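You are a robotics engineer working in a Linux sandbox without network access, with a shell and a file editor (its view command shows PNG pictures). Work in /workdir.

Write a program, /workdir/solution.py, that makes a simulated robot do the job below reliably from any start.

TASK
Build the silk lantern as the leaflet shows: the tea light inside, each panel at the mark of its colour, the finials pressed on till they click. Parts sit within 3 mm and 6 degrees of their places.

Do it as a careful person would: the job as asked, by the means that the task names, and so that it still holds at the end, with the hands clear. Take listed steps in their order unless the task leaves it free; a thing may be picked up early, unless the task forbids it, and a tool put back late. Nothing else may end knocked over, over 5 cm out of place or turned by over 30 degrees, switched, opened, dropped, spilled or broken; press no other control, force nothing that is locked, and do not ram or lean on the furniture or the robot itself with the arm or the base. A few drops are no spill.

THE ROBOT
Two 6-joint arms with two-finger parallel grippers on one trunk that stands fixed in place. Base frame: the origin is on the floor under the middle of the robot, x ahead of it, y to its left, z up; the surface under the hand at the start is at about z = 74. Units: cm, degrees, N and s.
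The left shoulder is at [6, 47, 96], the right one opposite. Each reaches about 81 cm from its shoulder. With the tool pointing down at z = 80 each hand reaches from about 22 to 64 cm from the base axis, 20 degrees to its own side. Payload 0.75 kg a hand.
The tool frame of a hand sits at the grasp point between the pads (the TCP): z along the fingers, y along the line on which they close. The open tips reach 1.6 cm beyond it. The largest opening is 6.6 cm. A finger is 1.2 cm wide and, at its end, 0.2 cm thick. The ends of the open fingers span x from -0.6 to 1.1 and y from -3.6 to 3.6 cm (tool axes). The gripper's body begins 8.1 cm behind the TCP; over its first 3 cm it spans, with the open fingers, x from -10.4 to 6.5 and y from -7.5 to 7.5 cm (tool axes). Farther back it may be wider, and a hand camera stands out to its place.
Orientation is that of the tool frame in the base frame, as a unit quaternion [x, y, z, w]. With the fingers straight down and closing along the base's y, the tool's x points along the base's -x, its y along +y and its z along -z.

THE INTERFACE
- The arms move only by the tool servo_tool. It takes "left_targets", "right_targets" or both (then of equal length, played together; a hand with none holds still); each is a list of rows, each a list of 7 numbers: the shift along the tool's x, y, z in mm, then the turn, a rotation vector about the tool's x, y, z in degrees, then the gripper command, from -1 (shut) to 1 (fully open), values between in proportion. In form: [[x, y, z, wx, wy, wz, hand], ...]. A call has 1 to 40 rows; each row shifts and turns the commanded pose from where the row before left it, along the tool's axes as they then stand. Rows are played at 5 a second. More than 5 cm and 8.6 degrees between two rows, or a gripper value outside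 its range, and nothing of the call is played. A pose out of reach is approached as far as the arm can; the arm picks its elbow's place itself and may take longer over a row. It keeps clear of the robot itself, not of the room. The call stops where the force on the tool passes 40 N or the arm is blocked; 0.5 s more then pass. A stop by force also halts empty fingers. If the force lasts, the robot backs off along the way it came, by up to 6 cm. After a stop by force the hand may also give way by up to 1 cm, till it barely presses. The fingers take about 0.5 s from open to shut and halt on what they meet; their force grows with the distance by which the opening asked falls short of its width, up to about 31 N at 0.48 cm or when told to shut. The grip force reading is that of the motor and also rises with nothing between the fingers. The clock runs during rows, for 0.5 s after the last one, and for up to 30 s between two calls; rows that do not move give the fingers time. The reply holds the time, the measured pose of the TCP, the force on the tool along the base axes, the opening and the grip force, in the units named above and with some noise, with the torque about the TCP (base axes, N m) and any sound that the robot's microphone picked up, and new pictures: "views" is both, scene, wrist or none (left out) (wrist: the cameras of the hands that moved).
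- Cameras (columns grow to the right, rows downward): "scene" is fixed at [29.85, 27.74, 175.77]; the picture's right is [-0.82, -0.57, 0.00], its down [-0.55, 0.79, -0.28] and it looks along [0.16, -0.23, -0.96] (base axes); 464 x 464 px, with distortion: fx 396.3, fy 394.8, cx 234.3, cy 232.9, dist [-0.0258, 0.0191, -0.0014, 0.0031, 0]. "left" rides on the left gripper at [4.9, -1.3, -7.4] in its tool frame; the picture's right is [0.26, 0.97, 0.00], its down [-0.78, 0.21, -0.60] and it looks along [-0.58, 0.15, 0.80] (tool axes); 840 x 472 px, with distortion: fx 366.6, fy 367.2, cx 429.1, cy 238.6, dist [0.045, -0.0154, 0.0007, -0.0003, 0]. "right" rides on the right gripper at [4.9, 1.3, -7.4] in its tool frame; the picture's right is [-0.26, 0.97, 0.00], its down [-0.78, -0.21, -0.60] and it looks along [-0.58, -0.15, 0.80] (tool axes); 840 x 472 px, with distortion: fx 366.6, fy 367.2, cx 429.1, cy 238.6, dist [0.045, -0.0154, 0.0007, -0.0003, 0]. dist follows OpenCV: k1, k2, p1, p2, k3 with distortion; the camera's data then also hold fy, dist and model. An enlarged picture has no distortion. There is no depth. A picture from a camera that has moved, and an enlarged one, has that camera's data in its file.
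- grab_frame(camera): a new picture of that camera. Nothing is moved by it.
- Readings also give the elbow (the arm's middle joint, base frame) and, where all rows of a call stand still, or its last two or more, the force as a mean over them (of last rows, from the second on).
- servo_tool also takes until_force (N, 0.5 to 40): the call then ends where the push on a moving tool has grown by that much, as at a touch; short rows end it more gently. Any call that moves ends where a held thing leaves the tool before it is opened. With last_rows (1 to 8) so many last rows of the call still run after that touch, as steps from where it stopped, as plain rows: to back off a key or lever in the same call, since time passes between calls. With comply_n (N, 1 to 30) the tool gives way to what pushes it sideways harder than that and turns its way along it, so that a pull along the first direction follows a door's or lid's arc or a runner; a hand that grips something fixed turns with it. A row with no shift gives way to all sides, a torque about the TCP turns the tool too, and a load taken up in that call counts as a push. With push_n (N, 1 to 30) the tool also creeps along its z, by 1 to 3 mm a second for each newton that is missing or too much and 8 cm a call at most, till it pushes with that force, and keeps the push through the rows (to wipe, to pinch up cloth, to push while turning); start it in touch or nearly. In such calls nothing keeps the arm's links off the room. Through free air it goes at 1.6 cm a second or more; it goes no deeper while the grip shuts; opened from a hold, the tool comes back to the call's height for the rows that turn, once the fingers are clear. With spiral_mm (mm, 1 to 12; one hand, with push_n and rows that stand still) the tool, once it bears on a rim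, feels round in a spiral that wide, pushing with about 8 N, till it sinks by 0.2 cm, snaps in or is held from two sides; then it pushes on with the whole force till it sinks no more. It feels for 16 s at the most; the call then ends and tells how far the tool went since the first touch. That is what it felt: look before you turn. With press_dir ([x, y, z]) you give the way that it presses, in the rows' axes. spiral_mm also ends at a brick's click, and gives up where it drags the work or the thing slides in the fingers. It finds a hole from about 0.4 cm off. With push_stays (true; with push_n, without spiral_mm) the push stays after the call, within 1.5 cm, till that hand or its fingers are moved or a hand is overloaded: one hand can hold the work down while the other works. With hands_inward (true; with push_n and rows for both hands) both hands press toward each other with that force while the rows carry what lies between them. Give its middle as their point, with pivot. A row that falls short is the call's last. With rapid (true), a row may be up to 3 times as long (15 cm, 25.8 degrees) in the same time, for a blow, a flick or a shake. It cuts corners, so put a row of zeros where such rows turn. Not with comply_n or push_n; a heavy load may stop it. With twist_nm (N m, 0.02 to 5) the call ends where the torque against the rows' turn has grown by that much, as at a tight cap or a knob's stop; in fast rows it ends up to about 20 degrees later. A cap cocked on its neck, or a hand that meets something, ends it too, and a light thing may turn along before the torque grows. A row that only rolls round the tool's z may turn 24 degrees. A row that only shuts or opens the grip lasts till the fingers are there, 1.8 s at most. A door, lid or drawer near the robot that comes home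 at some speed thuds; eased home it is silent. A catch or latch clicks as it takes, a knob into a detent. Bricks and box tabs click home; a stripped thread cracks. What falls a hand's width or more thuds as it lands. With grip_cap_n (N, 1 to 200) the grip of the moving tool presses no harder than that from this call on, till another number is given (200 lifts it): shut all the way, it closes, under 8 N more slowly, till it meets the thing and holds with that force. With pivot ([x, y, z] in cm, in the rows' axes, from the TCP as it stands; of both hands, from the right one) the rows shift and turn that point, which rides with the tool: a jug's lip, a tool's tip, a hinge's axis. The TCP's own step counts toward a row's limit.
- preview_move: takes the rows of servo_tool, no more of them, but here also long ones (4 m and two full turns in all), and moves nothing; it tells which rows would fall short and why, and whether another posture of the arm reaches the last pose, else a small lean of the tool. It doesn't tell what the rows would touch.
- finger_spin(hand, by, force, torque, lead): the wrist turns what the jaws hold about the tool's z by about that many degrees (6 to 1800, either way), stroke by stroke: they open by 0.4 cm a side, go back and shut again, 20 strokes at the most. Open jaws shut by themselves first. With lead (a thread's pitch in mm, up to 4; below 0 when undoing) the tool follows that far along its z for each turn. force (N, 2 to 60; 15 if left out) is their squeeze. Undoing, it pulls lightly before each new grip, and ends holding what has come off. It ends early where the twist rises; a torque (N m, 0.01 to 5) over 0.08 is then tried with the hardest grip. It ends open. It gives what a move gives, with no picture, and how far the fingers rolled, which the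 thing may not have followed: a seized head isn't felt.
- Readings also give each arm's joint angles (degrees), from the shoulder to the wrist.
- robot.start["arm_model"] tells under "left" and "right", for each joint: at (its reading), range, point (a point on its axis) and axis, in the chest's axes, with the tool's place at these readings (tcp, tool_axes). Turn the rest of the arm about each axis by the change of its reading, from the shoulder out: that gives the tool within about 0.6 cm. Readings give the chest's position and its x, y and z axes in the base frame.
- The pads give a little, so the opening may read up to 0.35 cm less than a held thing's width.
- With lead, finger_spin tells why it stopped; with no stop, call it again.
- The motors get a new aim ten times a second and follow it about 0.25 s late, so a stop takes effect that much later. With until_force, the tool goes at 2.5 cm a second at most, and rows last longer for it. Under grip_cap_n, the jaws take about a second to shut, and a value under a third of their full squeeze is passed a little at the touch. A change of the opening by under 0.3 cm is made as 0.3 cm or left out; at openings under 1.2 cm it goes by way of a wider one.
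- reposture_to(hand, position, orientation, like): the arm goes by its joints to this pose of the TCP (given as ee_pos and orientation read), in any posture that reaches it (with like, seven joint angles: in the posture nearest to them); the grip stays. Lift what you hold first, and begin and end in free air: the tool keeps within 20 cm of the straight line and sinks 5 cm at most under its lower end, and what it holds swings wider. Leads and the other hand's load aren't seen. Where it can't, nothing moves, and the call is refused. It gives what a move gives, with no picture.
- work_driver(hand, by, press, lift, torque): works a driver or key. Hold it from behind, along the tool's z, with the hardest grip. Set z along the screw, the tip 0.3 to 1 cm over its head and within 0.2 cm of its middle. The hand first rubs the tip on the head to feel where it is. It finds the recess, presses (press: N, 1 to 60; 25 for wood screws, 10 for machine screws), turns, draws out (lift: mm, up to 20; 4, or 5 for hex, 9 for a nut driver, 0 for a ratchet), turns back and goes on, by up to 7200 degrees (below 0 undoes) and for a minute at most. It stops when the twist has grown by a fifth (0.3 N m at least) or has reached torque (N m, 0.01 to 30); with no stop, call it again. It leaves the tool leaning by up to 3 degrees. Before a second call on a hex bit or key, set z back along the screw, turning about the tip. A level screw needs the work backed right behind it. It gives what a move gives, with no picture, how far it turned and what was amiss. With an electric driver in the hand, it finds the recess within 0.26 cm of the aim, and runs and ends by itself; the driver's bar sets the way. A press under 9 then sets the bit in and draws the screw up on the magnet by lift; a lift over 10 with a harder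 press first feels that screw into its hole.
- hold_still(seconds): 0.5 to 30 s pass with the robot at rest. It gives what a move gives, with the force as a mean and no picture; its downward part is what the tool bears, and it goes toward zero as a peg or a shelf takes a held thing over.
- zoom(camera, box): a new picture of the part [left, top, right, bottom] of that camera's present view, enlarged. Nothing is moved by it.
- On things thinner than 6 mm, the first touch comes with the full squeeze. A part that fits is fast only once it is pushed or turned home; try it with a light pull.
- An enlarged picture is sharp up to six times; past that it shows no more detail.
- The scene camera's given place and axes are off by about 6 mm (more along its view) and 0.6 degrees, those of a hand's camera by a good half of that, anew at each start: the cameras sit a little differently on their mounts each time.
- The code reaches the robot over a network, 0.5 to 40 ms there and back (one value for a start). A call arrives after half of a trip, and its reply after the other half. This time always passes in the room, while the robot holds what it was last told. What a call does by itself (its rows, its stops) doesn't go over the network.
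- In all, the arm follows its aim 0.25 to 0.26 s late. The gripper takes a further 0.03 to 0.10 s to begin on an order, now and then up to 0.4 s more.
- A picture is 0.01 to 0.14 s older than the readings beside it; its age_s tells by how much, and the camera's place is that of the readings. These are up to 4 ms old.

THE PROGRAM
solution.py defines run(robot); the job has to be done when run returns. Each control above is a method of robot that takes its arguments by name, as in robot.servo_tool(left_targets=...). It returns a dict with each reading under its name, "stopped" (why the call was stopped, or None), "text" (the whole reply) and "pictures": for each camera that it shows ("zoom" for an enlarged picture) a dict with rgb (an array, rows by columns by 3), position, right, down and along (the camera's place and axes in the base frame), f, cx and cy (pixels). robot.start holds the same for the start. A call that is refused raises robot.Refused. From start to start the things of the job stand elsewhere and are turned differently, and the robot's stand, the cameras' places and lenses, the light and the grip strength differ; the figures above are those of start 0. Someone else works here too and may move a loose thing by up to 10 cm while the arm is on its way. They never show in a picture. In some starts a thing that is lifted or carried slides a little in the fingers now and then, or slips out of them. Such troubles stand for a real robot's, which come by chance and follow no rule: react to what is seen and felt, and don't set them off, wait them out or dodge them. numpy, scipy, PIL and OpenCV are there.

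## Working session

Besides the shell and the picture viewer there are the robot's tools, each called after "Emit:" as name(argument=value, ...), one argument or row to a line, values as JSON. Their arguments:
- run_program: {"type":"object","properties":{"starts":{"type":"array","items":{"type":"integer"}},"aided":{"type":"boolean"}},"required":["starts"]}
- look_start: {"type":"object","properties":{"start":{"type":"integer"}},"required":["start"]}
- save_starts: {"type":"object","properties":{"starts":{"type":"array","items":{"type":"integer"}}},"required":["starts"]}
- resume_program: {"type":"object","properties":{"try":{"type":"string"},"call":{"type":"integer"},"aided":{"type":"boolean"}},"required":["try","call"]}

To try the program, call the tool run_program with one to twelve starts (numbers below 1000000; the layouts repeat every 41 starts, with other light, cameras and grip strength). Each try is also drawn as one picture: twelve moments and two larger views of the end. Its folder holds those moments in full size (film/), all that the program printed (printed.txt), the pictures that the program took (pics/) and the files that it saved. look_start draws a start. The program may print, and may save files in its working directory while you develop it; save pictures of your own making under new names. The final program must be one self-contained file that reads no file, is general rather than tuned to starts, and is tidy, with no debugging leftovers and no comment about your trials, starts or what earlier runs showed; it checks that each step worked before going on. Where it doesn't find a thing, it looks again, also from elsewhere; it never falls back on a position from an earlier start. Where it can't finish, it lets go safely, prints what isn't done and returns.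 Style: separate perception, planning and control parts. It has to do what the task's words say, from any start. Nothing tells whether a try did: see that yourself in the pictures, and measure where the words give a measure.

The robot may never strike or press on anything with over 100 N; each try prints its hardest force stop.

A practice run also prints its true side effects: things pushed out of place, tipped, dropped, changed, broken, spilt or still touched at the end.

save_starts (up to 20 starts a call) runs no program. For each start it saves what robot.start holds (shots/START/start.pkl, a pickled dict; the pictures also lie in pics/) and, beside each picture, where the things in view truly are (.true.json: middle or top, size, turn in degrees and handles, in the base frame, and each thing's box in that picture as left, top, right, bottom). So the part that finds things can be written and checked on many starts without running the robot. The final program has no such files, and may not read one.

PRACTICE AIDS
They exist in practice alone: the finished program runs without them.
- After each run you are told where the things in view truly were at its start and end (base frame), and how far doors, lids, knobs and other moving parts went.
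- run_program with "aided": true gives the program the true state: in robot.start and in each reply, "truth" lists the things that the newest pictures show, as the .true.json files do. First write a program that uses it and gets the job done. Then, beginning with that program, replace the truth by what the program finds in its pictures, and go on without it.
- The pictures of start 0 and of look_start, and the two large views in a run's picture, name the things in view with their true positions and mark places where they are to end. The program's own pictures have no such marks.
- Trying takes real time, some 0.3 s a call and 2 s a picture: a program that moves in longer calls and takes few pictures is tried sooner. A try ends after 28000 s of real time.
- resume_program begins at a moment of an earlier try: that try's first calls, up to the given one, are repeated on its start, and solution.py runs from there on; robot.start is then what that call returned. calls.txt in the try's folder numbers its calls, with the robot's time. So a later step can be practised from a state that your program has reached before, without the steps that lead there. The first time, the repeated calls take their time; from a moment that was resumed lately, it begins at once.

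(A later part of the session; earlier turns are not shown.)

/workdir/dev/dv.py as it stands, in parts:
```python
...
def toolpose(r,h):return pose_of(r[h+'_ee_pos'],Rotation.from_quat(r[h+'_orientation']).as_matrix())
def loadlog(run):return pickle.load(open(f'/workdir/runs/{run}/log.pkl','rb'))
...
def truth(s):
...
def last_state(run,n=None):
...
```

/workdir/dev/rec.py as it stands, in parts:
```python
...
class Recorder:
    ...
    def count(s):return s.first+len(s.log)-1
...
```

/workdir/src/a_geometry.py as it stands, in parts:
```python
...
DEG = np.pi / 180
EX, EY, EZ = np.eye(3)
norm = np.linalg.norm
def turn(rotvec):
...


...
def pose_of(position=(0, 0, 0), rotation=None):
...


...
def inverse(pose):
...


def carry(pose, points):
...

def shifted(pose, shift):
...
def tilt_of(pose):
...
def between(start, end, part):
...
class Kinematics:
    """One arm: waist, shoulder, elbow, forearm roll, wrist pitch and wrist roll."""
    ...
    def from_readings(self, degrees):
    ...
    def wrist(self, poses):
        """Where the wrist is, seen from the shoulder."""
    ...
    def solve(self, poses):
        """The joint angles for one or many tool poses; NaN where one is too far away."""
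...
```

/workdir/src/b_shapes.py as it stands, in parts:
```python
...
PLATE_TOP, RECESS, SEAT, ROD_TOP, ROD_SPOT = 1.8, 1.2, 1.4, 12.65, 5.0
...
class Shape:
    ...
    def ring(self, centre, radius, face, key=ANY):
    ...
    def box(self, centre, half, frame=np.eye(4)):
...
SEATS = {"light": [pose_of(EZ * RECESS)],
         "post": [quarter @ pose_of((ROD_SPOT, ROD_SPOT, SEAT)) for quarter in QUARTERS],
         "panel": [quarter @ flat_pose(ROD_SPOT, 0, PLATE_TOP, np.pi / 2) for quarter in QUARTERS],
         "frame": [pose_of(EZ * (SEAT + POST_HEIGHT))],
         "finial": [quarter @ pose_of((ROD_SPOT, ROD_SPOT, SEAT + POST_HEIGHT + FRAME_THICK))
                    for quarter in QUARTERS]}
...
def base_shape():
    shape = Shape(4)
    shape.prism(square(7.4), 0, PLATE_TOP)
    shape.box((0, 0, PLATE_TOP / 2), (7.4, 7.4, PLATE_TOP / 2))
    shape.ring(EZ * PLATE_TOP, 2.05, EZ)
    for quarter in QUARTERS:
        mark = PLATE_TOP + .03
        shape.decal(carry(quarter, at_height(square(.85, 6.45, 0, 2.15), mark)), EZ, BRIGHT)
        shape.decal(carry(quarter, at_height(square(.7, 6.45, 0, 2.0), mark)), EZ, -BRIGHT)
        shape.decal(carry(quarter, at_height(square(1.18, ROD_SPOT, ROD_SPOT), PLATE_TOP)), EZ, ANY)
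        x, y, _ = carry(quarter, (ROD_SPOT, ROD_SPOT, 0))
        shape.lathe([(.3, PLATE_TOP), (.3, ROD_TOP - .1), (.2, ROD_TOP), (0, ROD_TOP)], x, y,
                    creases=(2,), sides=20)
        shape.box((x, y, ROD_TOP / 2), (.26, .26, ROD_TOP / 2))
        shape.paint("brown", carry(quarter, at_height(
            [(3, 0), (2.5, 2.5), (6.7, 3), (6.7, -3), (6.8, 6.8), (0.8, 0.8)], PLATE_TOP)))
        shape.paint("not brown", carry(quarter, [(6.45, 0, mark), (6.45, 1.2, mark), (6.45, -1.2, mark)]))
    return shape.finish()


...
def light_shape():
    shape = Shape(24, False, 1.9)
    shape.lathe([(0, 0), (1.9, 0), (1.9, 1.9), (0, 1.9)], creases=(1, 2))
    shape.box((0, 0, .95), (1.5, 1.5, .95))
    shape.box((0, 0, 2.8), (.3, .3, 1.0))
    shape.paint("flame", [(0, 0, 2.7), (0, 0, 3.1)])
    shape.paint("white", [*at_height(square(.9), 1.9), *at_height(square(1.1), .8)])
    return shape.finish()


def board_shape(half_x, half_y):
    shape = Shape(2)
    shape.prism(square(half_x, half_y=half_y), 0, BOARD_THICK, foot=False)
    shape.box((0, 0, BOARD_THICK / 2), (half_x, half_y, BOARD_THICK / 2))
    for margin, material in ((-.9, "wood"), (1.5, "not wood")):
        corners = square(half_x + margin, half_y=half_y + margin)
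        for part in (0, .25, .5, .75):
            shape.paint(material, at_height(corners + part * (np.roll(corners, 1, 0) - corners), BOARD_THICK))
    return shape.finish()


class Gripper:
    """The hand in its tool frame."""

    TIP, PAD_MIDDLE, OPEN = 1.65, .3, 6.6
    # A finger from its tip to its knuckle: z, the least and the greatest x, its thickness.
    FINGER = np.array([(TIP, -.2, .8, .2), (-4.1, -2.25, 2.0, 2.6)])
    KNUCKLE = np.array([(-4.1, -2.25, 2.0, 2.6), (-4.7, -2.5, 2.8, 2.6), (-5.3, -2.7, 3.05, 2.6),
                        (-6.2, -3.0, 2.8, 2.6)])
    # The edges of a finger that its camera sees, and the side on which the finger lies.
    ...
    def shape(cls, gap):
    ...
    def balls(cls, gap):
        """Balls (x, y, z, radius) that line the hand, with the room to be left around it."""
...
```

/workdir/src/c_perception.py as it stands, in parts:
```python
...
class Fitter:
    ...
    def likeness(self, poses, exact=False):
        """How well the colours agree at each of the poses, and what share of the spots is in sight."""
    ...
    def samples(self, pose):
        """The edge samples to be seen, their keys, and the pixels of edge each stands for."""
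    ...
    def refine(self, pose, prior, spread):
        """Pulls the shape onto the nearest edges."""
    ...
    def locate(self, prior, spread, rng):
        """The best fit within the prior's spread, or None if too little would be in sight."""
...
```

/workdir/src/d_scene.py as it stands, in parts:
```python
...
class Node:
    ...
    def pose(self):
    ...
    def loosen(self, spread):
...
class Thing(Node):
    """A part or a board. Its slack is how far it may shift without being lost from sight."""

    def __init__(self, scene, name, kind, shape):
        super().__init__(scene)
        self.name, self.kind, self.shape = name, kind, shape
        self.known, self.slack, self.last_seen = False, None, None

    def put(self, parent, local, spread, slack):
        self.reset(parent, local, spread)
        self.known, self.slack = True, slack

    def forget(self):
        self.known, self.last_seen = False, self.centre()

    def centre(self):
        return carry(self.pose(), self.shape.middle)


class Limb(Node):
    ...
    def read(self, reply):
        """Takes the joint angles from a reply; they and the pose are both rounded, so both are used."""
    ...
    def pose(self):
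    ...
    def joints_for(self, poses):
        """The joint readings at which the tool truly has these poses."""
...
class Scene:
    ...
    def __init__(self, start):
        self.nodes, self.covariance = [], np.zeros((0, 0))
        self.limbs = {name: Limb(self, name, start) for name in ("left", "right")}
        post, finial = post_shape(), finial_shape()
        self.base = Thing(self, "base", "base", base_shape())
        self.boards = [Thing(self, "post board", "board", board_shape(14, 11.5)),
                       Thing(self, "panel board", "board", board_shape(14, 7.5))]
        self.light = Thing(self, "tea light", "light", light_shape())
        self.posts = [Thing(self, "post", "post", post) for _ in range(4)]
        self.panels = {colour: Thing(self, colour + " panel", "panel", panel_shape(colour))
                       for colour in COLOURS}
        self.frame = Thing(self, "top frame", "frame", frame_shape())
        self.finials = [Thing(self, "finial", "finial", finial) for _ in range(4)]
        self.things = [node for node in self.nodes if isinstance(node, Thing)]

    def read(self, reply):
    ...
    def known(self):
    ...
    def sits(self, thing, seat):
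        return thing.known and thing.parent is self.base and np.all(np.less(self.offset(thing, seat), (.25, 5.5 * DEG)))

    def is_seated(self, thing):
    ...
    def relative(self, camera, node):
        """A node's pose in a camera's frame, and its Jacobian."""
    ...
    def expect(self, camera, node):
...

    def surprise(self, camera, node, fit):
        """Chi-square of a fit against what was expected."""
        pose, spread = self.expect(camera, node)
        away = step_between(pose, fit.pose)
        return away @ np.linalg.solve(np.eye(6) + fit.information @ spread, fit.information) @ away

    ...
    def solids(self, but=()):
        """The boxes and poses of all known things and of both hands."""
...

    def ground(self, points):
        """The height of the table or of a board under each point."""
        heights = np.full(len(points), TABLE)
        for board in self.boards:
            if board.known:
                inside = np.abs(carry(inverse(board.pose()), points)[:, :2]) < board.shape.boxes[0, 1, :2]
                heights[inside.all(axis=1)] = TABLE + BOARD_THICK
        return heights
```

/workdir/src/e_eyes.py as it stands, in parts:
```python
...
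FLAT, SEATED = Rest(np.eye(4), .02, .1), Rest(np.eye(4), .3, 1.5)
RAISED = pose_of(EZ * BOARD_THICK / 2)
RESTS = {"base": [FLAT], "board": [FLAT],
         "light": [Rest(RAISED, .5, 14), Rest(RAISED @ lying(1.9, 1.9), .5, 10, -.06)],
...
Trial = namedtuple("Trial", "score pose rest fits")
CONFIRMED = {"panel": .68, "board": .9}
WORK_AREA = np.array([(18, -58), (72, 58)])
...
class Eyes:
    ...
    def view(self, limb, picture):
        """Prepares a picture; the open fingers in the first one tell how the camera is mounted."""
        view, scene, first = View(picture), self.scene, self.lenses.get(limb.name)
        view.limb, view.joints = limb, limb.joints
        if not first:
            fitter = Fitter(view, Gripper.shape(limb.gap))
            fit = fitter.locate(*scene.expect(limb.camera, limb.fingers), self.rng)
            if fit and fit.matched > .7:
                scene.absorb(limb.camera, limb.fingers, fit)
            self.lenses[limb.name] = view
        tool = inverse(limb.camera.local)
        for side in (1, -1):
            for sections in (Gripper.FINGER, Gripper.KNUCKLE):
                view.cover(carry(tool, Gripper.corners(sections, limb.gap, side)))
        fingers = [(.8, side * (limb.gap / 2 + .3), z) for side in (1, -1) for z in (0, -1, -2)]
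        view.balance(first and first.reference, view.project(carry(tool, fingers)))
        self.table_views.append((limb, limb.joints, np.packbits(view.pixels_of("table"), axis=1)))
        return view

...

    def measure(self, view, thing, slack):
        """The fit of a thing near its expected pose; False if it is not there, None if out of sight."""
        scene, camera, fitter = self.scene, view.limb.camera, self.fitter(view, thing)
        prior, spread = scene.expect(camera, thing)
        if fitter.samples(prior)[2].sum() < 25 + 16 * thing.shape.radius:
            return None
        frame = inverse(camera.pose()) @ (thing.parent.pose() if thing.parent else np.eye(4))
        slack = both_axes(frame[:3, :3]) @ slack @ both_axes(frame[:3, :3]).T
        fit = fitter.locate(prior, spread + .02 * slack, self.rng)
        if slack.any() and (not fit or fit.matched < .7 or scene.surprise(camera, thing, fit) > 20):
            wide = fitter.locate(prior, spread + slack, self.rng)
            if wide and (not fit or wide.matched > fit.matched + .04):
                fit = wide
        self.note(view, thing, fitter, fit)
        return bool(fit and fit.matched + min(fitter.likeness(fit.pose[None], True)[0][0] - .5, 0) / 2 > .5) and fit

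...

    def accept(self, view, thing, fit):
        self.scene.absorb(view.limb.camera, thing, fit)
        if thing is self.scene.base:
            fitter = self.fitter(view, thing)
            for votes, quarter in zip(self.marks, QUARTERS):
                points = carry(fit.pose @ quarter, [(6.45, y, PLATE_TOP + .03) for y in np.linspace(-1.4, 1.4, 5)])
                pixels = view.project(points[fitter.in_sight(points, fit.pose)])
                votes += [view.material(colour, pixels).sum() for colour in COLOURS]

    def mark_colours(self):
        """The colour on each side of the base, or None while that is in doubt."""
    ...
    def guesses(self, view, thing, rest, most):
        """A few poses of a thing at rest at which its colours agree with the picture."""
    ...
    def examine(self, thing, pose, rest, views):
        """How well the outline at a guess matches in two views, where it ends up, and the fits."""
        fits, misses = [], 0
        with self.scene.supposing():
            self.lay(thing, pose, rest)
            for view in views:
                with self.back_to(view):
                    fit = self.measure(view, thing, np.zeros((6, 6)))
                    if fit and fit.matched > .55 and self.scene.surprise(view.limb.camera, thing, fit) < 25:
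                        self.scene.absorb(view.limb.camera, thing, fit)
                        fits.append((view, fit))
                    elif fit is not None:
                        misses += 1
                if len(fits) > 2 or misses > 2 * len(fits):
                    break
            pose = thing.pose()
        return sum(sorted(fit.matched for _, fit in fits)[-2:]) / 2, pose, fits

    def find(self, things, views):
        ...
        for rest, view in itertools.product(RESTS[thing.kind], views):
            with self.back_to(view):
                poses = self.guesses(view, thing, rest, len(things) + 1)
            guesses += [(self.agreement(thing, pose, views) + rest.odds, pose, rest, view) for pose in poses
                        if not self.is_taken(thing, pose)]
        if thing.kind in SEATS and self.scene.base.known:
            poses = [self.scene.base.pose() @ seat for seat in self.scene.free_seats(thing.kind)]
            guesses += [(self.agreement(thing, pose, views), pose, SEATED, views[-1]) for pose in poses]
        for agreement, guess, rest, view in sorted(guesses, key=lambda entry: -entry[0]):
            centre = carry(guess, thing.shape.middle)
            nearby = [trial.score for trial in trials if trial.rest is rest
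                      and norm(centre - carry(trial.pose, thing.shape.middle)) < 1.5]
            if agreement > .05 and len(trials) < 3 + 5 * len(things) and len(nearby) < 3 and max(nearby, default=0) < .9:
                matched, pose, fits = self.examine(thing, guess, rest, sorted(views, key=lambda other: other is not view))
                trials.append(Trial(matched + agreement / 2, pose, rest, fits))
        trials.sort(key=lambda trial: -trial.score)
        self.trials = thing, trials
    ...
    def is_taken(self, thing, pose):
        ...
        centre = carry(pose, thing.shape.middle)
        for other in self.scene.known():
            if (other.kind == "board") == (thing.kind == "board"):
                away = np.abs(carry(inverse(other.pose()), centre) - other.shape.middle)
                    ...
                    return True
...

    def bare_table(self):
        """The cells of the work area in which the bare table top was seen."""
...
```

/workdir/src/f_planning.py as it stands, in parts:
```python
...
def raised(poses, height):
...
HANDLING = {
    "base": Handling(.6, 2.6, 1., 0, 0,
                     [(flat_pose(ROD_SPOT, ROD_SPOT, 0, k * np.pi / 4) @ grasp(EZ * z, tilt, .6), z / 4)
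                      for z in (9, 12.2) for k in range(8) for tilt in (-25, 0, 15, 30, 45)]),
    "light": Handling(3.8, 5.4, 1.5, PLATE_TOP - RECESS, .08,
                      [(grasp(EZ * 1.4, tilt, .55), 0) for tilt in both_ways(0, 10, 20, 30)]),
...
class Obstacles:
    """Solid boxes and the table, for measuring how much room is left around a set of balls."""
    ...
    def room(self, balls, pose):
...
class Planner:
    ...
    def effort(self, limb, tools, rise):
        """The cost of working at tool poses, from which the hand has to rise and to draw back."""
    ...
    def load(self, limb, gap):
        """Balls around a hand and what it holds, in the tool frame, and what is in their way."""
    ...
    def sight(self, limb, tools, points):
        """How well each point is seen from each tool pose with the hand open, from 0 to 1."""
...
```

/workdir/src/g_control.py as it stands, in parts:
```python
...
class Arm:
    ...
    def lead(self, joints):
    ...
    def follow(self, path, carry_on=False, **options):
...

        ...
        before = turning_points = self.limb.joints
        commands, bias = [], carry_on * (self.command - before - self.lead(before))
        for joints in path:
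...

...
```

View /workdir/tmp/a.png

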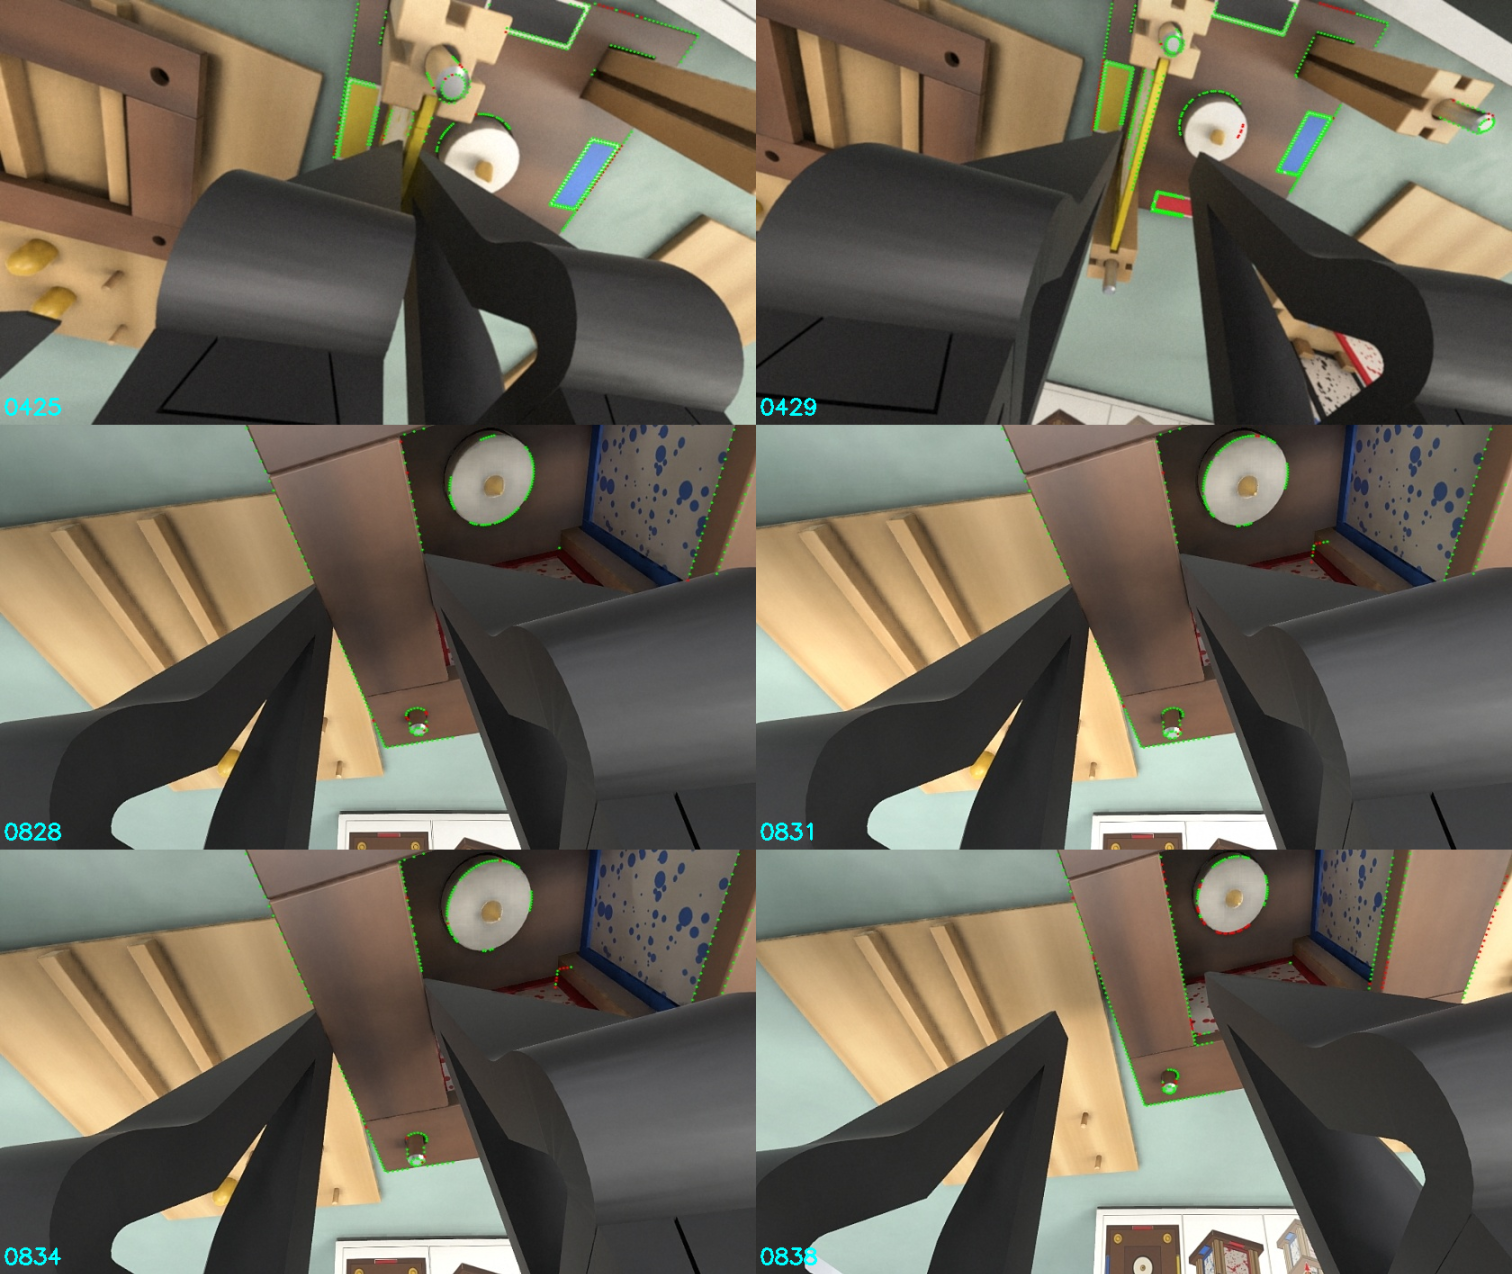

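```bash
cd /workdir && awk '$1>=356 && $1<=481' runs/024_start0/notes.txt | grep -E "home|thread" | cut -c1-90 | awk '{printf "%s  |  ", $0; if(NR%2==0)print ""}' | sed 's/t[0-9.]* home//g' | head -50
cat > tmp/j.py <<'E'
exec(open('/workdir/dev/dv.py').read())
run,side,lo,hi=sys.argv[1],sys.argv[2],int(sys.argv[3]),int(sys.argv[4])
L=loadlog(run);K=Kinematics(side);cmd=None;prev=None
for n,(name,kw,r) in enumerate(L[:hi+1]):
    j=K.from_readings(r[side+'_joint angles']);p=toolpose(r,side)
    if name=='reposture_to' and kw['hand']==side:cmd=pose_of(kw['position'],Rotation.from_quat(kw['orientation']).as_matrix())
    if name=='servo_tool' and side+'_targets' in kw:
        c0=cmd
        for row in kw[side+'_targets']:cmd=cmd@pose_of(np.array(row[:3])/10,turn(np.array(row[3:6])*DEG))
        if n>=lo:
            a=(p[:3,3]-K.shoulder)*(1,1,0);a/=norm(a);B=np.array([a,np.cross(EZ,a),EZ])
            print(n,len(kw[side+'_targets']),'cmd',(10*B@(cmd-c0)[:3,3]).round(1),'got',(10*B@(p-prev[0])[:3,3]).round(1),'dJ',((j-prev[1])/DEG).round(1),'lag',((K.solve(cmd)-j)/DEG).round(2),'F',(B@r[side+'_wrist_force']).round(0))
    prev=p,j
print(j/DEG,K.wrist(p))
E
python tmp/j.py 024_start0 left 398 417
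```

```text
362  [-0.3  0.9 11.8 -0.3 -0.1  0.2]  |  363  [-0.1  0.8  9.  -0.3 -0.2  0.2]  |  
364  [-0.2  0.5  7.4 -0.3 -0.1  0.1]  |  365  [-1.2  0.3  7.  -0.1  0.   0.1]  |  
366  [ 0.1 -1.1  3.4 -0.3 -0.1 -0. ]  |  367  [ 0.  -1.1  3.2 -0.2 -0.1 -0. ]  |  
368  [ 0.2 -1.2  2.9 -0.3 -0.1 -0. ]  |  369  [ 0.5 -1.1  2.8 -0.3 -0.2 -0. ]  |  
370  [ 0.5 -0.8  2.7 -0.3 -0.2 -0.1]  |  371  [ 0.3  0.9  2.4 -0.3 -0.2 -0.1]  |  
372  [ 0.2  0.7  2.3 -0.3 -0.2 -0.2]  |  373  [ 0.4 -0.7  2.6 -0.3 -0.1 -0.2]  |  
374  [ 0.3 -0.8  2.6 -0.3 -0.1 -0.2]  |  375  [ 0.4 -0.7  2.5 -0.4 -0.1 -0.2]  |  
376  [ 0.5 -0.8  2.2 -0.4 -0.2 -0.2]  |  378  [-2.5  0.7 15.3  0.4  0.  -0.1]  |  
379  [-1.3  0.6 12.8  0.4  0.1 -0.1]  |  380  [ 0.1  0.6 10.2  0.4  0.1 -0.2]  |  
381  [-0.1  0.4  9.3  0.5  0.1 -0.2]  |  382  [-0.8  0.3  8.9  0.6  0.2 -0.2]  |  
383  [ 0.1  0.4  4.7  0.5  0.2 -0.1]  |  384  [ 0.9 -1.   2.2  0.5  0.1 -0.3]  |  
386  [-2.1  0.2 14.6  0.1  0.3 -0. ]  |  387  [-1.3 -0.1 12.2  0.   0.3 -0. ]  |  
388  [-0.6 -0.   8.6  0.1  0.3 -0. ]  |  389  [0.7 0.7 6.3 0.  0.3 0.1]  |  
390  [-0.3  0.7  6.6  0.2  0.4  0.1]  |  391  [-0.7  0.6  5.2  0.3  0.5  0.2]  |  
392  [0.7 0.1 2.1 0.2 0.4 0.1]  |  394  [-3.3 -0.7 13.3  0.1  0.  -0.2]  |  
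395  [-1.4 -0.7 10.4  0.1 -0.  -0.2]  |  396  [-0.7 -0.7  8.2  0.1  0.  -0.2]  |  
397  [ 0.4 -0.5  5.9  0.1 -0.  -0.2]  |  398  [ 0.3 -0.7  4.3  0.1 -0.  -0.3]  |  
399  [-0.   0.4  3.8  0.2  0.  -0.3]  |  400  [-0.5  0.4  3.3  0.3  0.1 -0.3]  |  
401  [ 0.6 -0.5  1.1  0.3 -0.  -0.4]  |  403  [-0.8 -0.1  9.3 -0.2 -0.3 -0. ]  |  
404  [-1.2  0.3  7.2 -0.2 -0.3  0.1]  |  405  [ 0.   0.3  3.7 -0.4 -0.4  0.1]  |  
406  [ 1.   0.6 -0.  -0.5 -0.5  0.1]  |  408  [-2.4  0.8 15.5  0.4  0.1  0. ]  |  
409  [-0.1  1.   9.6  0.  -0.1  0. ]  |  410  [ 0.7 -0.4  7.4  0.  -0.1 -0.1]  |  
411  [ 0.  -0.7  6.1  0.2  0.  -0.1]  |  412  [-0.2 -0.6  4.9  0.2  0.  -0.1]  |  
413  [ 0.5 -0.8  1.   0.2  0.  -0.1]  |  414  [ 0.5 -0.7  1.   0.2  0.  -0.1]  |  
416 t668.8 thread [ 1.2 -0.2 -0.5 -0.5 -0.2  0.1] [ 5.4 -8.6  1.6]  |  420  [-0.8  0.4 12.  -0.1 -0.2  0.2]  |  
421  [-0.8  0.   9.5 -0.1 -0.2  0.2]  |  422  [ 0.5 -0.4  5.4 -0.3 -0.3  0.1]  |  
423  [-0.5 -0.3  5.2 -0.1 -0.2  0.1]  |  424  [-0.7 -0.3  4.2 -0.  -0.2  0.1]  |  
425  [ 0.6 -0.4  2.5 -0.2 -0.3  0.1]  |  427  [-1.9  0.9 13.5 -0.1 -0.2  0. ]  |  
428  [-0.5 -0.1 10.6 -0.1 -0.2 -0.1]  |  429  [ 0.  -0.3  9.4 -0.  -0.1 -0.1]  |  
430  [ 0.4 -0.6  6.4 -0.  -0.1 -0.1]  |  431  [-0.9 -0.5  6.3  0.2  0.  -0.1]  |  
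432  [ 0.  -0.4  4.1  0.1 -0.1 -0.1]  |  433  [ 1.  -0.4  0.6  0.  -0.1 -0.1]  |  
435  [-2.  -0.  12.1  0.1 -0.1 -0. ]  |  436  [ 0.7  0.3  4.8 -0.3 -0.3 -0. ]  |  
437  [ 0.8 -0.   3.2 -0.3 -0.3 -0. ]  |  438  [ 0.9 -0.   2.8 -0.4 -0.4 -0. ]  |  
440  [-2.6  0.5 15.8  0.1 -0.1 -0.1]  |  441  [-1.  -0.8 11.3 -0.1 -0.1 -0.2]  |  
442  [ 0.3 -1.1  7.9 -0.1 -0.1 -0.3]  |  443  [-0.6 -1.   7.1  0.1 -0.  -0.3]  |  
444  [ 0.2 -1.1  4.4  0.  -0.1 -0.3]  |  445  [-0.1 -0.5  4.2  0.1 -0.  -0.3]  |  
446  [-0.2  0.5  2.3  0.2 -0.  -0.3]  |  447  [ 0.7 -0.2 -0.1  0.1 -0.  -0.3]  |  
449 t699.3 thread [ 1.  -0.  -1.8 -0.4 -0.1  0.2] [  5.  -10.4   1.7]  |  453  [-1.6 -0.8 11.4  0.2  0.1  0.2]  |  
454  [-0.5 -0.7  7.1  0.1  0.   0.1]  |  455  [-1.   0.7  5.1  0.2  0.1  0.3]  |  
456  [-0.8 -0.2  4.8  0.2  0.1  0.3]  |  457  [ 0.7 -0.6  1.9 -0.1 -0.1  0.3]  |  
459  [-2.1  1.  12.4 -0.  -0.1 -0.1]  |  460  [-0.4 -0.2  9.5 -0.  -0.1 -0.2]  |  
461  [ 0.2 -0.2  7.3  0.  -0.1 -0.2]  |  462  [-0.6 -0.4  7.   0.2  0.  -0.3]  |  
463  [ 0.5 -0.5  3.7  0.  -0.  -0.3]  |  464  [ 0.7 -0.4  2.8  0.  -0.  -0.3]  |  
465  [ 0.8 -0.4  2.9  0.  -0.  -0.3]  |  467  [-1.6  0.3 12.5  0.2  0.1 -0.2]  |  
468  [-1.   0.4  9.8  0.1  0.1 -0.2]  |  469  [-0.3  0.2  7.4  0.2  0.1  0.1]  |  
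470  [0.7 0.4 5.2 0.1 0.1 0.1]  |  471  [0.3 0.2 4.1 0.2 0.1 0.1]  |  
472  [-0.5 -0.5  3.8  0.4  0.2  0. ]  |  473  [-0.  -0.6  3.1  0.3  0.2  0. ]  |  
474  [ 1.1 -0.4  2.1  0.2  0.1  0. ]  |  476  [-2.4 -0.1 12.1  0.  -0.  -0. ]  |  
477  [-1.  -0.3  7.8 -0.2 -0.2 -0.1]  |  478  [ 0.3  0.1  2.9 -0.3 -0.2 -0.2]  |  
479  [ 0.1  0.5  1.6 -0.3 -0.2 -0.2]  |  481 t729.5 thread [-1.  -0.  -4.9  0.3  0.1  0.2] [ 4.3 -4.9  3.1]  |  
398 1 cmd [ 0.3 -0.4 -2.5] got [ 0.   0.2 -1.6] dJ [ 0.   0.   0.3  0.  -0.4 -0.1] lag [-0.28 -2.79  0.11 -0.1  -0.14 -0.44] F [12. -1.  1.]
399 1 cmd [ 0.2 -0.6 -0.8] got [ 0.2 -1.1 -0.5] dJ [-0.1  0.   0.1  0.  -0.2 -0.1] lag [-0.24 -2.72  0.06 -0.1  -0.05 -0.4 ] F [12. -1.  2.]
400 1 cmd [ 0.   3.2 -2.5] got [ 0.4 -0.  -0.6] dJ [ 0.   0.   0.2  0.  -0.2  0. ] lag [ 0.11 -2.71  0.31 -0.11 -0.33 -0.08] F [13. -0.  2.]
401 1 cmd [-0.4  0.3 -1. ] got [-1.   0.9 -2.1] dJ [ 0.1 -0.1  0.5 -0.1 -0.4  0. ] lag [ 0.04 -2.69  0.13 -0.01 -0.18 -0.06] F [12. -1.  1.]
402 5 cmd [ 3.9 -2.8  9.2] got [ 2.7 -0.3 22.5] dJ [ 0.   0.3 -4.8  0.   4.6  0.3] lag [-0.35 -0.12 -1.83  0.22  1.22 -0.26] F [-12.   0.  -3.]
403 3 cmd [ -1.9  -0.2 -19.6] got [ -0.4   0.1 -14.2] dJ [ 0.   0.6  1.7  0.  -1.7  0.1] lag [-0.44 -0.42 -0.32  0.37  0.16 -0.35] F [ 3. -0.  3.]
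404 1 cmd [-0.6 -0.1 -2.5] got [ 0.2 -0.4 -2.1] dJ [ 0.   0.1  0.2  0.  -0.4  0. ] lag [-0.45 -0.63  0.15  0.37 -0.   -0.39] F [ 2. -0.  3.]
405 1 cmd [-0.8  0.2 -1.4] got [-0.9 -0.  -3.5] dJ [-0.1  0.   0.6  0.  -0.4  0. ] lag [-0.33 -0.81  0.14  0.37 -0.01 -0.4 ] F [3. 1. 3.]
406 1 cmd [ 0.   0.2 -2.5] got [-0.8 -0.2 -3.6] dJ [ 0.   0.   0.8  0.  -0.6  0. ] lag [-0.3  -0.76 -0.28  0.38  0.16 -0.4 ] F [ 4. -0.  3.]
407 5 cmd [ 2.6 -0.1 47.3] got [ 0.9 -0.3 24.4] dJ [ 0.  -0.4 -4.   0.1  4.   0. ] lag [-0.25 -2.51 -1.55  0.12  0.72 -0.39] F [ 0.  0. -4.]
408 3 cmd [ -0.5   0.6 -18.1] got [ 0.9 -0.1 -9.1] dJ [ 0.  -0.3  2.3  0.  -2.7 -0.1] lag [-0.21 -2.18 -0.46  0.19  0.29 -0.38] F [10.  0.  1.]
409 1 cmd [-1.2  3.  -2.5] got [-1.8 -0.1 -5.9] dJ [ 0.  -0.1  1.2  0.  -0.7  0. ] lag [ 0.11 -2.39 -0.64  0.18  0.27 -0.09] F [13. -1.  1.]
410 1 cmd [-0.   0.8 -2.5] got [-0.8  1.3 -2.2] dJ [ 0.1 -0.1  0.6  0.  -0.6  0. ] lag [ 0.1  -2.29 -0.77  0.18  0.39 -0.04] F [13. -1.  1.]
411 1 cmd [ 0.5 -0.3 -2.5] got [ 0.5  0.4 -1.3] dJ [ 0.   0.   0.3  0.  -0.4  0. ] lag [ 0.07 -2.14 -0.85  0.18  0.42 -0.09] F [12. -1.  2.]
412 1 cmd [-0.  -1.3 -2.5] got [ 0.1 -0.2 -1.2] dJ [ 0.1  0.   0.2  0.  -0.3  0. ] lag [-0.18 -2.1  -0.63  0.19  0.28 -0.26] F [12. -0.  2.]
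413 1 cmd [-0.2 -0.5 -2.5] got [-0.5  0.3 -3.9] dJ [ 0.   0.   0.8  0.  -0.7  0. ] lag [-0.23 -2.11 -0.94  0.2   0.5  -0.34] F [12. -1.  2.]
414 1 cmd [-0.  -0.7  0. ] got [-0.1 -0.1  0. ] dJ [-0.1 -0.1  0.1  0.   0.   0. ] lag [-0.2  -2.01 -1.05  0.2   0.51 -0.41] F [ 3.  0. -2.]
415 2 cmd [-0.  -0.  -2.5] got [ 0.1 -0.1  0.2] dJ [0. 0. 0. 0. 0. 0.] lag [-0.2  -1.97 -0.63  0.2   0.06 -0.44] F [ 5.  0. -0.]
416 2 cmd [-0. -0. -3.] got [ 0.7  0.1 -1.8] dJ [ 0.   0.   0.4  0.  -0.7  0. ] lag [-0.2  -1.92 -0.54  0.2   0.22 -0.47] F [10. -0.  2.]
417 6 cmd [-0.  -0.6 33.9] got [-0.4 -0.8 22.5] dJ [-0.1 -0.3 -3.8  0.   4.4  0. ] lag [-0.12 -2.46 -1.77  0.06  0.93 -0.31] F [-1.  1. -4.]
[-56.6  35.6  56.8   3.2  87.6 -39.4] [ 28.832 -43.616  19.719]
```

```bash
cd /workdir && cat > tmp/t20.py <<'E'
exec(open('/workdir/dev/dv.py').read())
b=last_state('024_start5');sc=b.scene;P=b.planner
for f in sc.finials:print(f.known,f.centre(),tilt_of(f.pose())/DEG)
for t in sc.things:print(t.name,t.known,t.centre().round(1),sc.is_seated(t))
h=HANDLING['finial'];ob=Obstacles(sc.solids(but=list(sc.limbs.values())))
for s in SEATS['finial']:
    goal=sc.base.pose()@s
    for limb in sc.limbs.values():
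        tools=(goal@sc.finials[0].shape.symmetries)[:,None]@np.array([g for g,_ in h.grasps])
        e=P.effort(limb,tools,3);print(limb.name,goal[:3,3],e.min(0).round(1))
    print([round(ob.room(Gripper.balls(h.opening),tools[0,k]),2) for k in range(len(h.grasps))])
b=last_state('024_start0');sc=b.scene;P=b.planner;t=sc.panels['black'];limb=sc.limbs['left']
s=SEATS['panel'][b.eyes.mark_colours().index('black')]
for sym in t.shape.symmetries:
    tool=sc.base.pose()@s@sym@inverse(t.local)
    for hh in(0,5,11,12):print(limb.joints_for(raised(tool,hh))/DEG)
print(limb.offsets/DEG)
E
python tmp/t20.py; python - <<'E'
import pickle
s=pickle.load(open('/workdir/shots/0/start.pkl','rb'));print([j['range'] for j in s['arm_model']['left']['joints']] if 'joints' in s['arm_model']['left'] else s['arm_model']['left'])
E
```

```text
True [ 45.598 -13.986  75.15 ] 0.022049434072730783
True [ 46.999 -20.046  75.316] 0.010649016201039961
True [ 50.239 -13.245  75.299] 0.01856331934030078
True [ 49.421 -28.186  74.375] 165.55686267045604
base True [27.3  8.8 80.3] False
post board True [40.3 36.7 74.4] False
panel board True [ 41.8 -15.1  74.4] False
tea light True [27.3  8.8 76.1] True
post True [32.9  4.7 80. ] True
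post True [21.6 13.1 80.2] True
post True [31.5 14.5 80.1] True
post True [23.   3.1 80.1] True
yellow panel True [28.   4.  80.3] True
red panel True [32.3  9.5 80.2] True
black panel True [22.4  8.  80.4] True
blue panel True [26.5 13.7 80.3] True
top frame True [27.3  8.8 85.3] True
finial True [ 45.6 -14.   75.1] False
finial True [ 47.  -20.   75.3] False
finial True [ 50.2 -13.2  75.3] False
finial True [ 49.4 -28.2  74.4] False
left [32.983  4.587 85.669] [inf inf 2.2 1.1 0.4 0.1 0.  0.1 0.4 1.1 2.2 inf inf]
right [32.983  4.587 85.669] [inf inf 2.2 1.1 0.5 0.2 1.  0.2 0.5 1.1 2.2 inf inf]
[np.float64(-1.21), np.float64(-0.94), np.float64(0.14), np.float64(0.12), np.float64(0.13), np.float64(0.15), np.float64(0.19), np.float64(0.15), np.float64(0.13), np.float64(0.12), np.float64(0.14), np.float64(0.16), np.float64(-0.41)]
left [31.523 14.48  85.68 ] [inf inf 2.2 1.1 0.4 0.1 0.  0.1 0.4 1.1 2.2 inf inf]
right [31.523 14.48  85.68 ] [inf inf 2.3 1.2 inf inf inf inf inf 1.2 2.3 inf inf]
[np.float64(-1.23), np.float64(-0.94), np.float64(0.16), np.float64(0.14), np.float64(0.15), np.float64(0.17), np.float64(0.21), np.float64(0.17), np.float64(0.15), np.float64(0.14), np.float64(0.16), np.float64(0.18), np.float64(-0.39)]
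left [21.631 13.02  85.741] [inf inf 2.2 1.1 0.4 0.1 0.  0.1 0.4 1.1 2.2 inf inf]
right [21.631 13.02  85.741] [inf inf 2.2 1.1 0.5 inf inf 0.9 0.5 1.2 2.2 inf inf]
[np.float64(-1.24), np.float64(-0.94), np.float64(0.14), np.float64(0.12), np.float64(0.13), np.float64(0.15), np.float64(0.2), np.float64(0.16), np.float64(0.13), np.float64(0.12), np.float64(0.14), np.float64(0.17), np.float64(-0.4)]
left [23.09   3.127 85.729] [inf inf 2.2 1.1 0.4 0.1 0.  0.1 0.4 1.1 2.2 inf inf]
right [23.09   3.127 85.729] [inf inf 2.2 1.1 0.4 0.1 0.  0.1 0.4 1.1 2.2 inf inf]
[np.float64(-1.24), np.float64(-0.94), np.float64(0.12), np.float64(0.1), np.float64(0.11), np.float64(0.13), np.float64(0.18), np.float64(0.13), np.float64(0.11), np.float64(0.1), np.float64(0.12), np.float64(0.14), np.float64(-0.42)]
[-60.217     nan     nan     nan     nan     nan]
[-60.217     nan     nan     nan     nan     nan]
[-60.217     nan     nan     nan     nan     nan]
[-60.217     nan     nan     nan     nan     nan]
[-66.301  53.602  46.614  16.585  69.083 127.277]
[-66.301  51.744  40.569  16.002  76.771 129.204]
[-66.301  54.344  24.043  15.62   90.344 132.344]
[-66.301  57.236  16.386  15.66   94.991 133.4  ]
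[ 0.766 -0.349  0.2   -2.844 -0.493  1.517]
{'at': [60.59, 18.42, 0.0, 62.64, 0.07, 99.68, 60.46], 'range': [[-175.0, 175.0], [-104.0, 70.0], [0.0, 0.0], [2.0, 178.0], [-175.0, 175.0], [-105.0, 126.0], [-175.0, 175.0]], 'point': [[6.0, 47.0, -4.81], [6.0, 47.0, 0.0], [6.0, 47.0, 0.0], [13.43, 33.82, 26.58], [23.13, 16.61, 29.69], [27.98, 8.0, 31.25], [27.9, 8.12, 20.77]], 'axis': [[0.0, 0.0, -1.0], [0.8712, 0.491, 0.0], [0.0, 0.0, 0.0], [0.8712, 0.491, 0.0], [-0.485, 0.8606, -0.1555], [0.8712, 0.4908, -0.0012], [0.0073, -0.0106, 0.9999]], 'slides': [False, False, False, False, False, False, False], 'tcp': [27.84, 8.22, 11.28], 'tool_axes': [[-1.0, 0.0016, 0.0065], [0.0017, 0.9999, 0.0106], [-0.0065, 0.0106, -0.9999]]}
```

```bash
cd /workdir && cp -r src tmp/src_024 && cat tmp/t14.py && python - <<'E'
exec(open('/workdir/dev/dv.py').read())
for s in range(41):
    T=truth(s);print(s,[(t['centre'][2],t['tilt']) for t in T if 'finial' in t['name'] and (t['tilt']>3 or t['centre'][2]<75.5)],[(t['centre'][2],t['tilt']) for t in T if 'light' in t['name'] and t['tilt']>3],end=' | ')
E
```

```text
exec(open('dev/dv.py').read())
# feasibility of all transfers with the base at a given place
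def fake(sc,E,T):
    cells=table_grid(E.CELL);E.bare_table=lambda:((cells[...,0]>27)&(cells[...,0]<68)).astype(np.uint8)
for s in range(int(sys.argv[1]),41,int(sys.argv[2])):
    d=loadstart(s);sc=Scene(d);E=Eyes(sc);P=Planner(sc,E);T=truth(s);seed(sc,T);fake(sc,E,T);b=sc.base.local.copy();out=[];t0=time.time()
    if not sc.base.known:print(s,'no base');continue
    if sys.argv[3]=='1':sc.base.local=flat_pose(36,b[1,3]*.5,74,20*DEG)
    B=sc.base.local
    def go(th,goals):
        try:
            leg=P.carrying(th,[B@g for g in goals]);tl=np.degrees(np.arccos(-leg.grasp[2,2]));return leg.cost,'%s%.0f%s:%.1f'%(leg.limb.name[0],tl,'R' if leg.goal is None else '',leg.cost)
        except Trouble:return 99,'XX'
    rods=[q@pose_of((5,5,SEAT)) for q in QUARTERS];rods.sort(key=lambda r:-norm((B@r)[:2,3]-(6,-47)));posts=[p for p in sc.posts if p.known]
    for r in rods[:len(posts)]:
        c=[go(p,[r]) for p in posts];k=np.argmin([x[0] for x in c]);out.append(c[k][1]);posts.pop(k).put(sc.base,r,doubt(.1,1),None)
    out.append('|')
    for (n,p),q in zip(sc.panels.items(),QUARTERS):
        if p.known:g=q@pose_of((5,0,SEAT))@spin(EZ,np.pi/2);out.append(go(p,[g])[1]);p.put(sc.base,g,doubt(.1,1),None)
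    out.append('|')
    if sc.frame.known:g=pose_of(EZ*10.9);out.append(go(sc.frame,[g])[1]);sc.frame.put(sc.base,g,doubt(.1,1),None)
    fins=[p for p in sc.finials if p.known];out.append('|')
    for r in rods[:len(fins)]:
        r=raised(r,10.3);c=[go(p,[r]) for p in fins];k=np.argmin([x[0] for x in c]);out.append(c[k][1]);fins.pop(k).put(sc.base,r,doubt(.1,1),None)
    print(s,b[:2,3].round(),*out,'%.0fs'%(time.time()-t0),flush=True)
0 [(74.9, 90)] [(76.4, 18)] | 1 [(74.9, 90)] [(76.4, 19)] | 2 [] [] | 3 [(75.0, 0)] [] | 4 [] [] | 5 [(75.0, 0)] [(76.4, 22)] | 6 [(74.9, 125), (75.0, 0)] [(76.5, 24)] | 7 [] [(76.5, 25)] | 8 [] [] | 9 [(74.9, 88)] [] | 10 [] [(76.4, 20)] | 11 [(75.0, 0)] [(76.4, 19)] | 12 [(75.0, 0)] [] | 13 [] [] | 14 [] [] | 15 [(74.9, 90), (74.9, 90)] [] | 16 [] [(76.3, 16)] | 17 [(75.0, 0)] [] | 18 [(75.0, 0)] [] | 19 [] [] | 20 [(75.0, 0), (75.0, 0)] [] | 21 [] [] | 22 [] [] | 23 [] [] | 24 [(74.9, 90), (74.9, 90)] [(76.5, 25)] | 25 [] [] | 26 [] [] | 27 [] [(76.3, 15)] | 28 [(75.0, 0)] [] | 29 [(74.9, 90)] [(76.4, 18)] | 30 [(75.0, 0)] [] | 31 [(75.0, 0), (75.0, 0)] [] | 32 [(75.0, 0)] [] | 33 [(75.0, 0), (74.9, 90)] [] | 34 [] [(76.4, 20)] | 35 [(75.0, 0)] [] | 36 [(75.0, 0)] [] | 37 [(75.0, 0), (75.0, 0)] [] | 38 [(75.0, 0), (75.0, 0)] [] | 39 [(75.0, 0)] [] | 40 [] [(76.4, 20)] | 
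```

```bash
cd /workdir && python - <<'E'
import re
def sub(p,a,b,n=1):
    s=open('src/'+p).read()
    assert s.count(a)>=1,(p,a)
    assert n==0 or s.count(a)==n,(p,a,s.count(a))
    open('src/'+p,'w').write(s.replace(a,b))
def cut(p,a,b,new=''):
    s=open('src/'+p).read();i=s.index(a);j=s.index(b,i) if b else len(s)
    open('src/'+p,'w').write(s[:i]+new+s[j:])
# shapes
sub('b_shapes.py',"    shape.ring(EZ * PLATE_TOP, 2.05, EZ)\n","")
cut('b_shapes.py',"def board_shape","class Gripper")
sub('b_shapes.py',"""    shape.box((0, 0, .95), (1.5, 1.5, .95))
""","""    shape.box((0, 0, .95), (1.4, 1.4, .95))
""")
# scene
cut('d_scene.py',"        self.boards = ","        self.light = ")
cut('d_scene.py',"\n    def ground(",None)
sub('d_scene.py','''"""A part or a board. Its slack is how far it may shift without being lost from sight."""''','''"""A part of the lantern. Its slack is how far it may shift without being lost from sight."""''')
sub('d_scene.py',"self.known, self.slack, self.last_seen = False, None, None","self.known, self.studied, self.slack, self.last_seen = False, False, None, None")
sub('d_scene.py',"self.known, self.last_seen = False, self.centre()","self.known, self.studied, self.last_seen = False, False, self.centre()")
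sub('d_scene.py','''    def surprise(self''','''    def leeway(self, camera, node, movers):
        """The doubt that is added to a node's pose if some things may have shifted."""
        jacobian = self.relative(camera, node)[1]
        return sum(jacobian[:, each.block] @ each.slack @ jacobian[:, each.block].T for each in movers)

    def surprise(self''')
sub('d_scene.py',"(.25, 5.5 * DEG)","(.3, 5.5 * DEG)")
# eyes
sub('e_eyes.py','RESTS = {"base": [FLAT], "board": [FLAT],','RESTS = {"base": [FLAT],')
sub('e_eyes.py','CONFIRMED = {"panel": .68, "board": .9}','CONFIRMED = {"panel": .68}')
sub('e_eyes.py','view.limb, view.joints = limb, limb.joints','view.limb, view.joints, view.confirms = limb, limb.joints, set()')
cut('e_eyes.py',"    def measure(","    def accept(",'''    def measure(self, view, thing, movers=()):
        """The fit of a thing near its expected pose; False if it is not there, None if that cannot be told.

        The movers are the things that may have shifted, and the thing with them.
        """
        scene, camera, fitter = self.scene, view.limb.camera, self.fitter(view, thing)
        prior, spread = scene.expect(camera, thing)
        seen, leeway = fitter.samples(prior)[2].sum(), scene.leeway(camera, thing, movers)
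        ample = seen > 25 + 16 * thing.shape.radius
        if not ample and (seen < 50 or not movers):
            return None
        fit = fitter.locate(prior, spread + .02 * leeway, self.rng)
        if ample and movers and (not fit or fit.matched < .7 or scene.surprise(camera, thing, fit) > 16):
            wide = fitter.locate(prior, spread + leeway, self.rng)
            if wide and (not fit or wide.matched > fit.matched + .03 + 15 / seen):
                fit = wide
        self.note(view, thing, fitter, fit)
        if not fit or fit.matched + min(fitter.likeness(fit.pose[None], True)[0][0] - .5, 0) / 2 < .5:
            return False if ample else None
        surprise = scene.surprise(camera, thing, fit)
        if movers and surprise > 16:
            # A jump is believed only if the edges lie clearly better there than part of the way.
            pose = between(prior, fit.pose, 3 / surprise ** .5)
            cautious = fitter.refine(pose, pose, np.zeros((6, 6)))
            if cautious and cautious.matched > fit.matched - .03 - 15 / seen:
                fit = fit._replace(pose=pose, pull=0 * fit.pull)
            elif ample:
                for mover in movers:
                    mover.loosen(mover.slack)
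            else:
                return None
        if ample:
            view.confirms.add(thing)
        return fit

    def note(self, view, thing, fitter, fit):
        pass

    def track(self, view, thing):
        """Refines a known thing's pose. False if it is not there, None if the view cannot tell."""
        base = self.scene.base
        fit = self.measure(view, thing, [thing] + [base] * (thing.parent is base and base not in view.confirms))
        if fit:
            self.accept(view, thing, fit)
        return fit and True

''')
sub('e_eyes.py',"fit = self.measure(view, thing, np.zeros((6, 6)))","fit = self.measure(view, thing)")
sub('e_eyes.py','''        for agreement, guess, rest, view in sorted(''','''        if thing is self.scene.base and thing.last_seen is not None:
            guesses.append((.3, thing.pose(), FLAT, views[-1]))
        for agreement, guess, rest, view in sorted(''')
cut('e_eyes.py',"        for other in self.scene.known():\n            if (other.kind","    def bare_table",'''        return any(np.all(np.abs(carry(inverse(other.pose()), centre) - other.shape.middle)
                          < np.abs(other.shape.point - other.shape.middle).max(axis=0) + (.6, .6, 1.2))
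                   for other in self.scene.known())

''')
# control
sub('g_control.py',"commands, bias = [], carry_on * (self.command - before - self.lead(before))","commands, bias = [], carry_on * np.clip(self.command - before - self.lead(before), -.5 * DEG, .5 * DEG)")
E
grep -n "board\|BOARD" src/*.py | cut -c1-150; grep -n "sub\b" /dev/null; cat > dev/ed.py <<'E'
def sub(p,a,b,n=1):
    s=open('/workdir/src/'+p).read()
    assert s.count(a)>=1,(p,a)
    assert n==0 or s.count(a)==n,(p,a,s.count(a))
    open('/workdir/src/'+p,'w').write(s.replace(a,b))
def cut(p,a,b,new=''):
    s=open('/workdir/src/'+p).read();i=s.index(a);j=s.index(b,i) if b else len(s)
    open('/workdir/src/'+p,'w').write(s[:i]+new+s[j:])
E
```

```text
src/b_shapes.py:10:FRAME_THICK, BOARD_THICK = 0.8, 0.8
src/e_eyes.py:8:# The ways in which a thing may rest on the table or on a board: the pose, the doubt in its height
src/e_eyes.py:12:RAISED = pose_of(EZ * BOARD_THICK / 2)
src/e_eyes.py:16:         "panel": [Rest(pose_of(EZ * BOARD_THICK), .05, 2)],
src/h_task.py:374:            self.search([scene.base, scene.frame, *scene.panels.values(), scene.light, *scene.posts, *scene.finials, *scene.boards],
```

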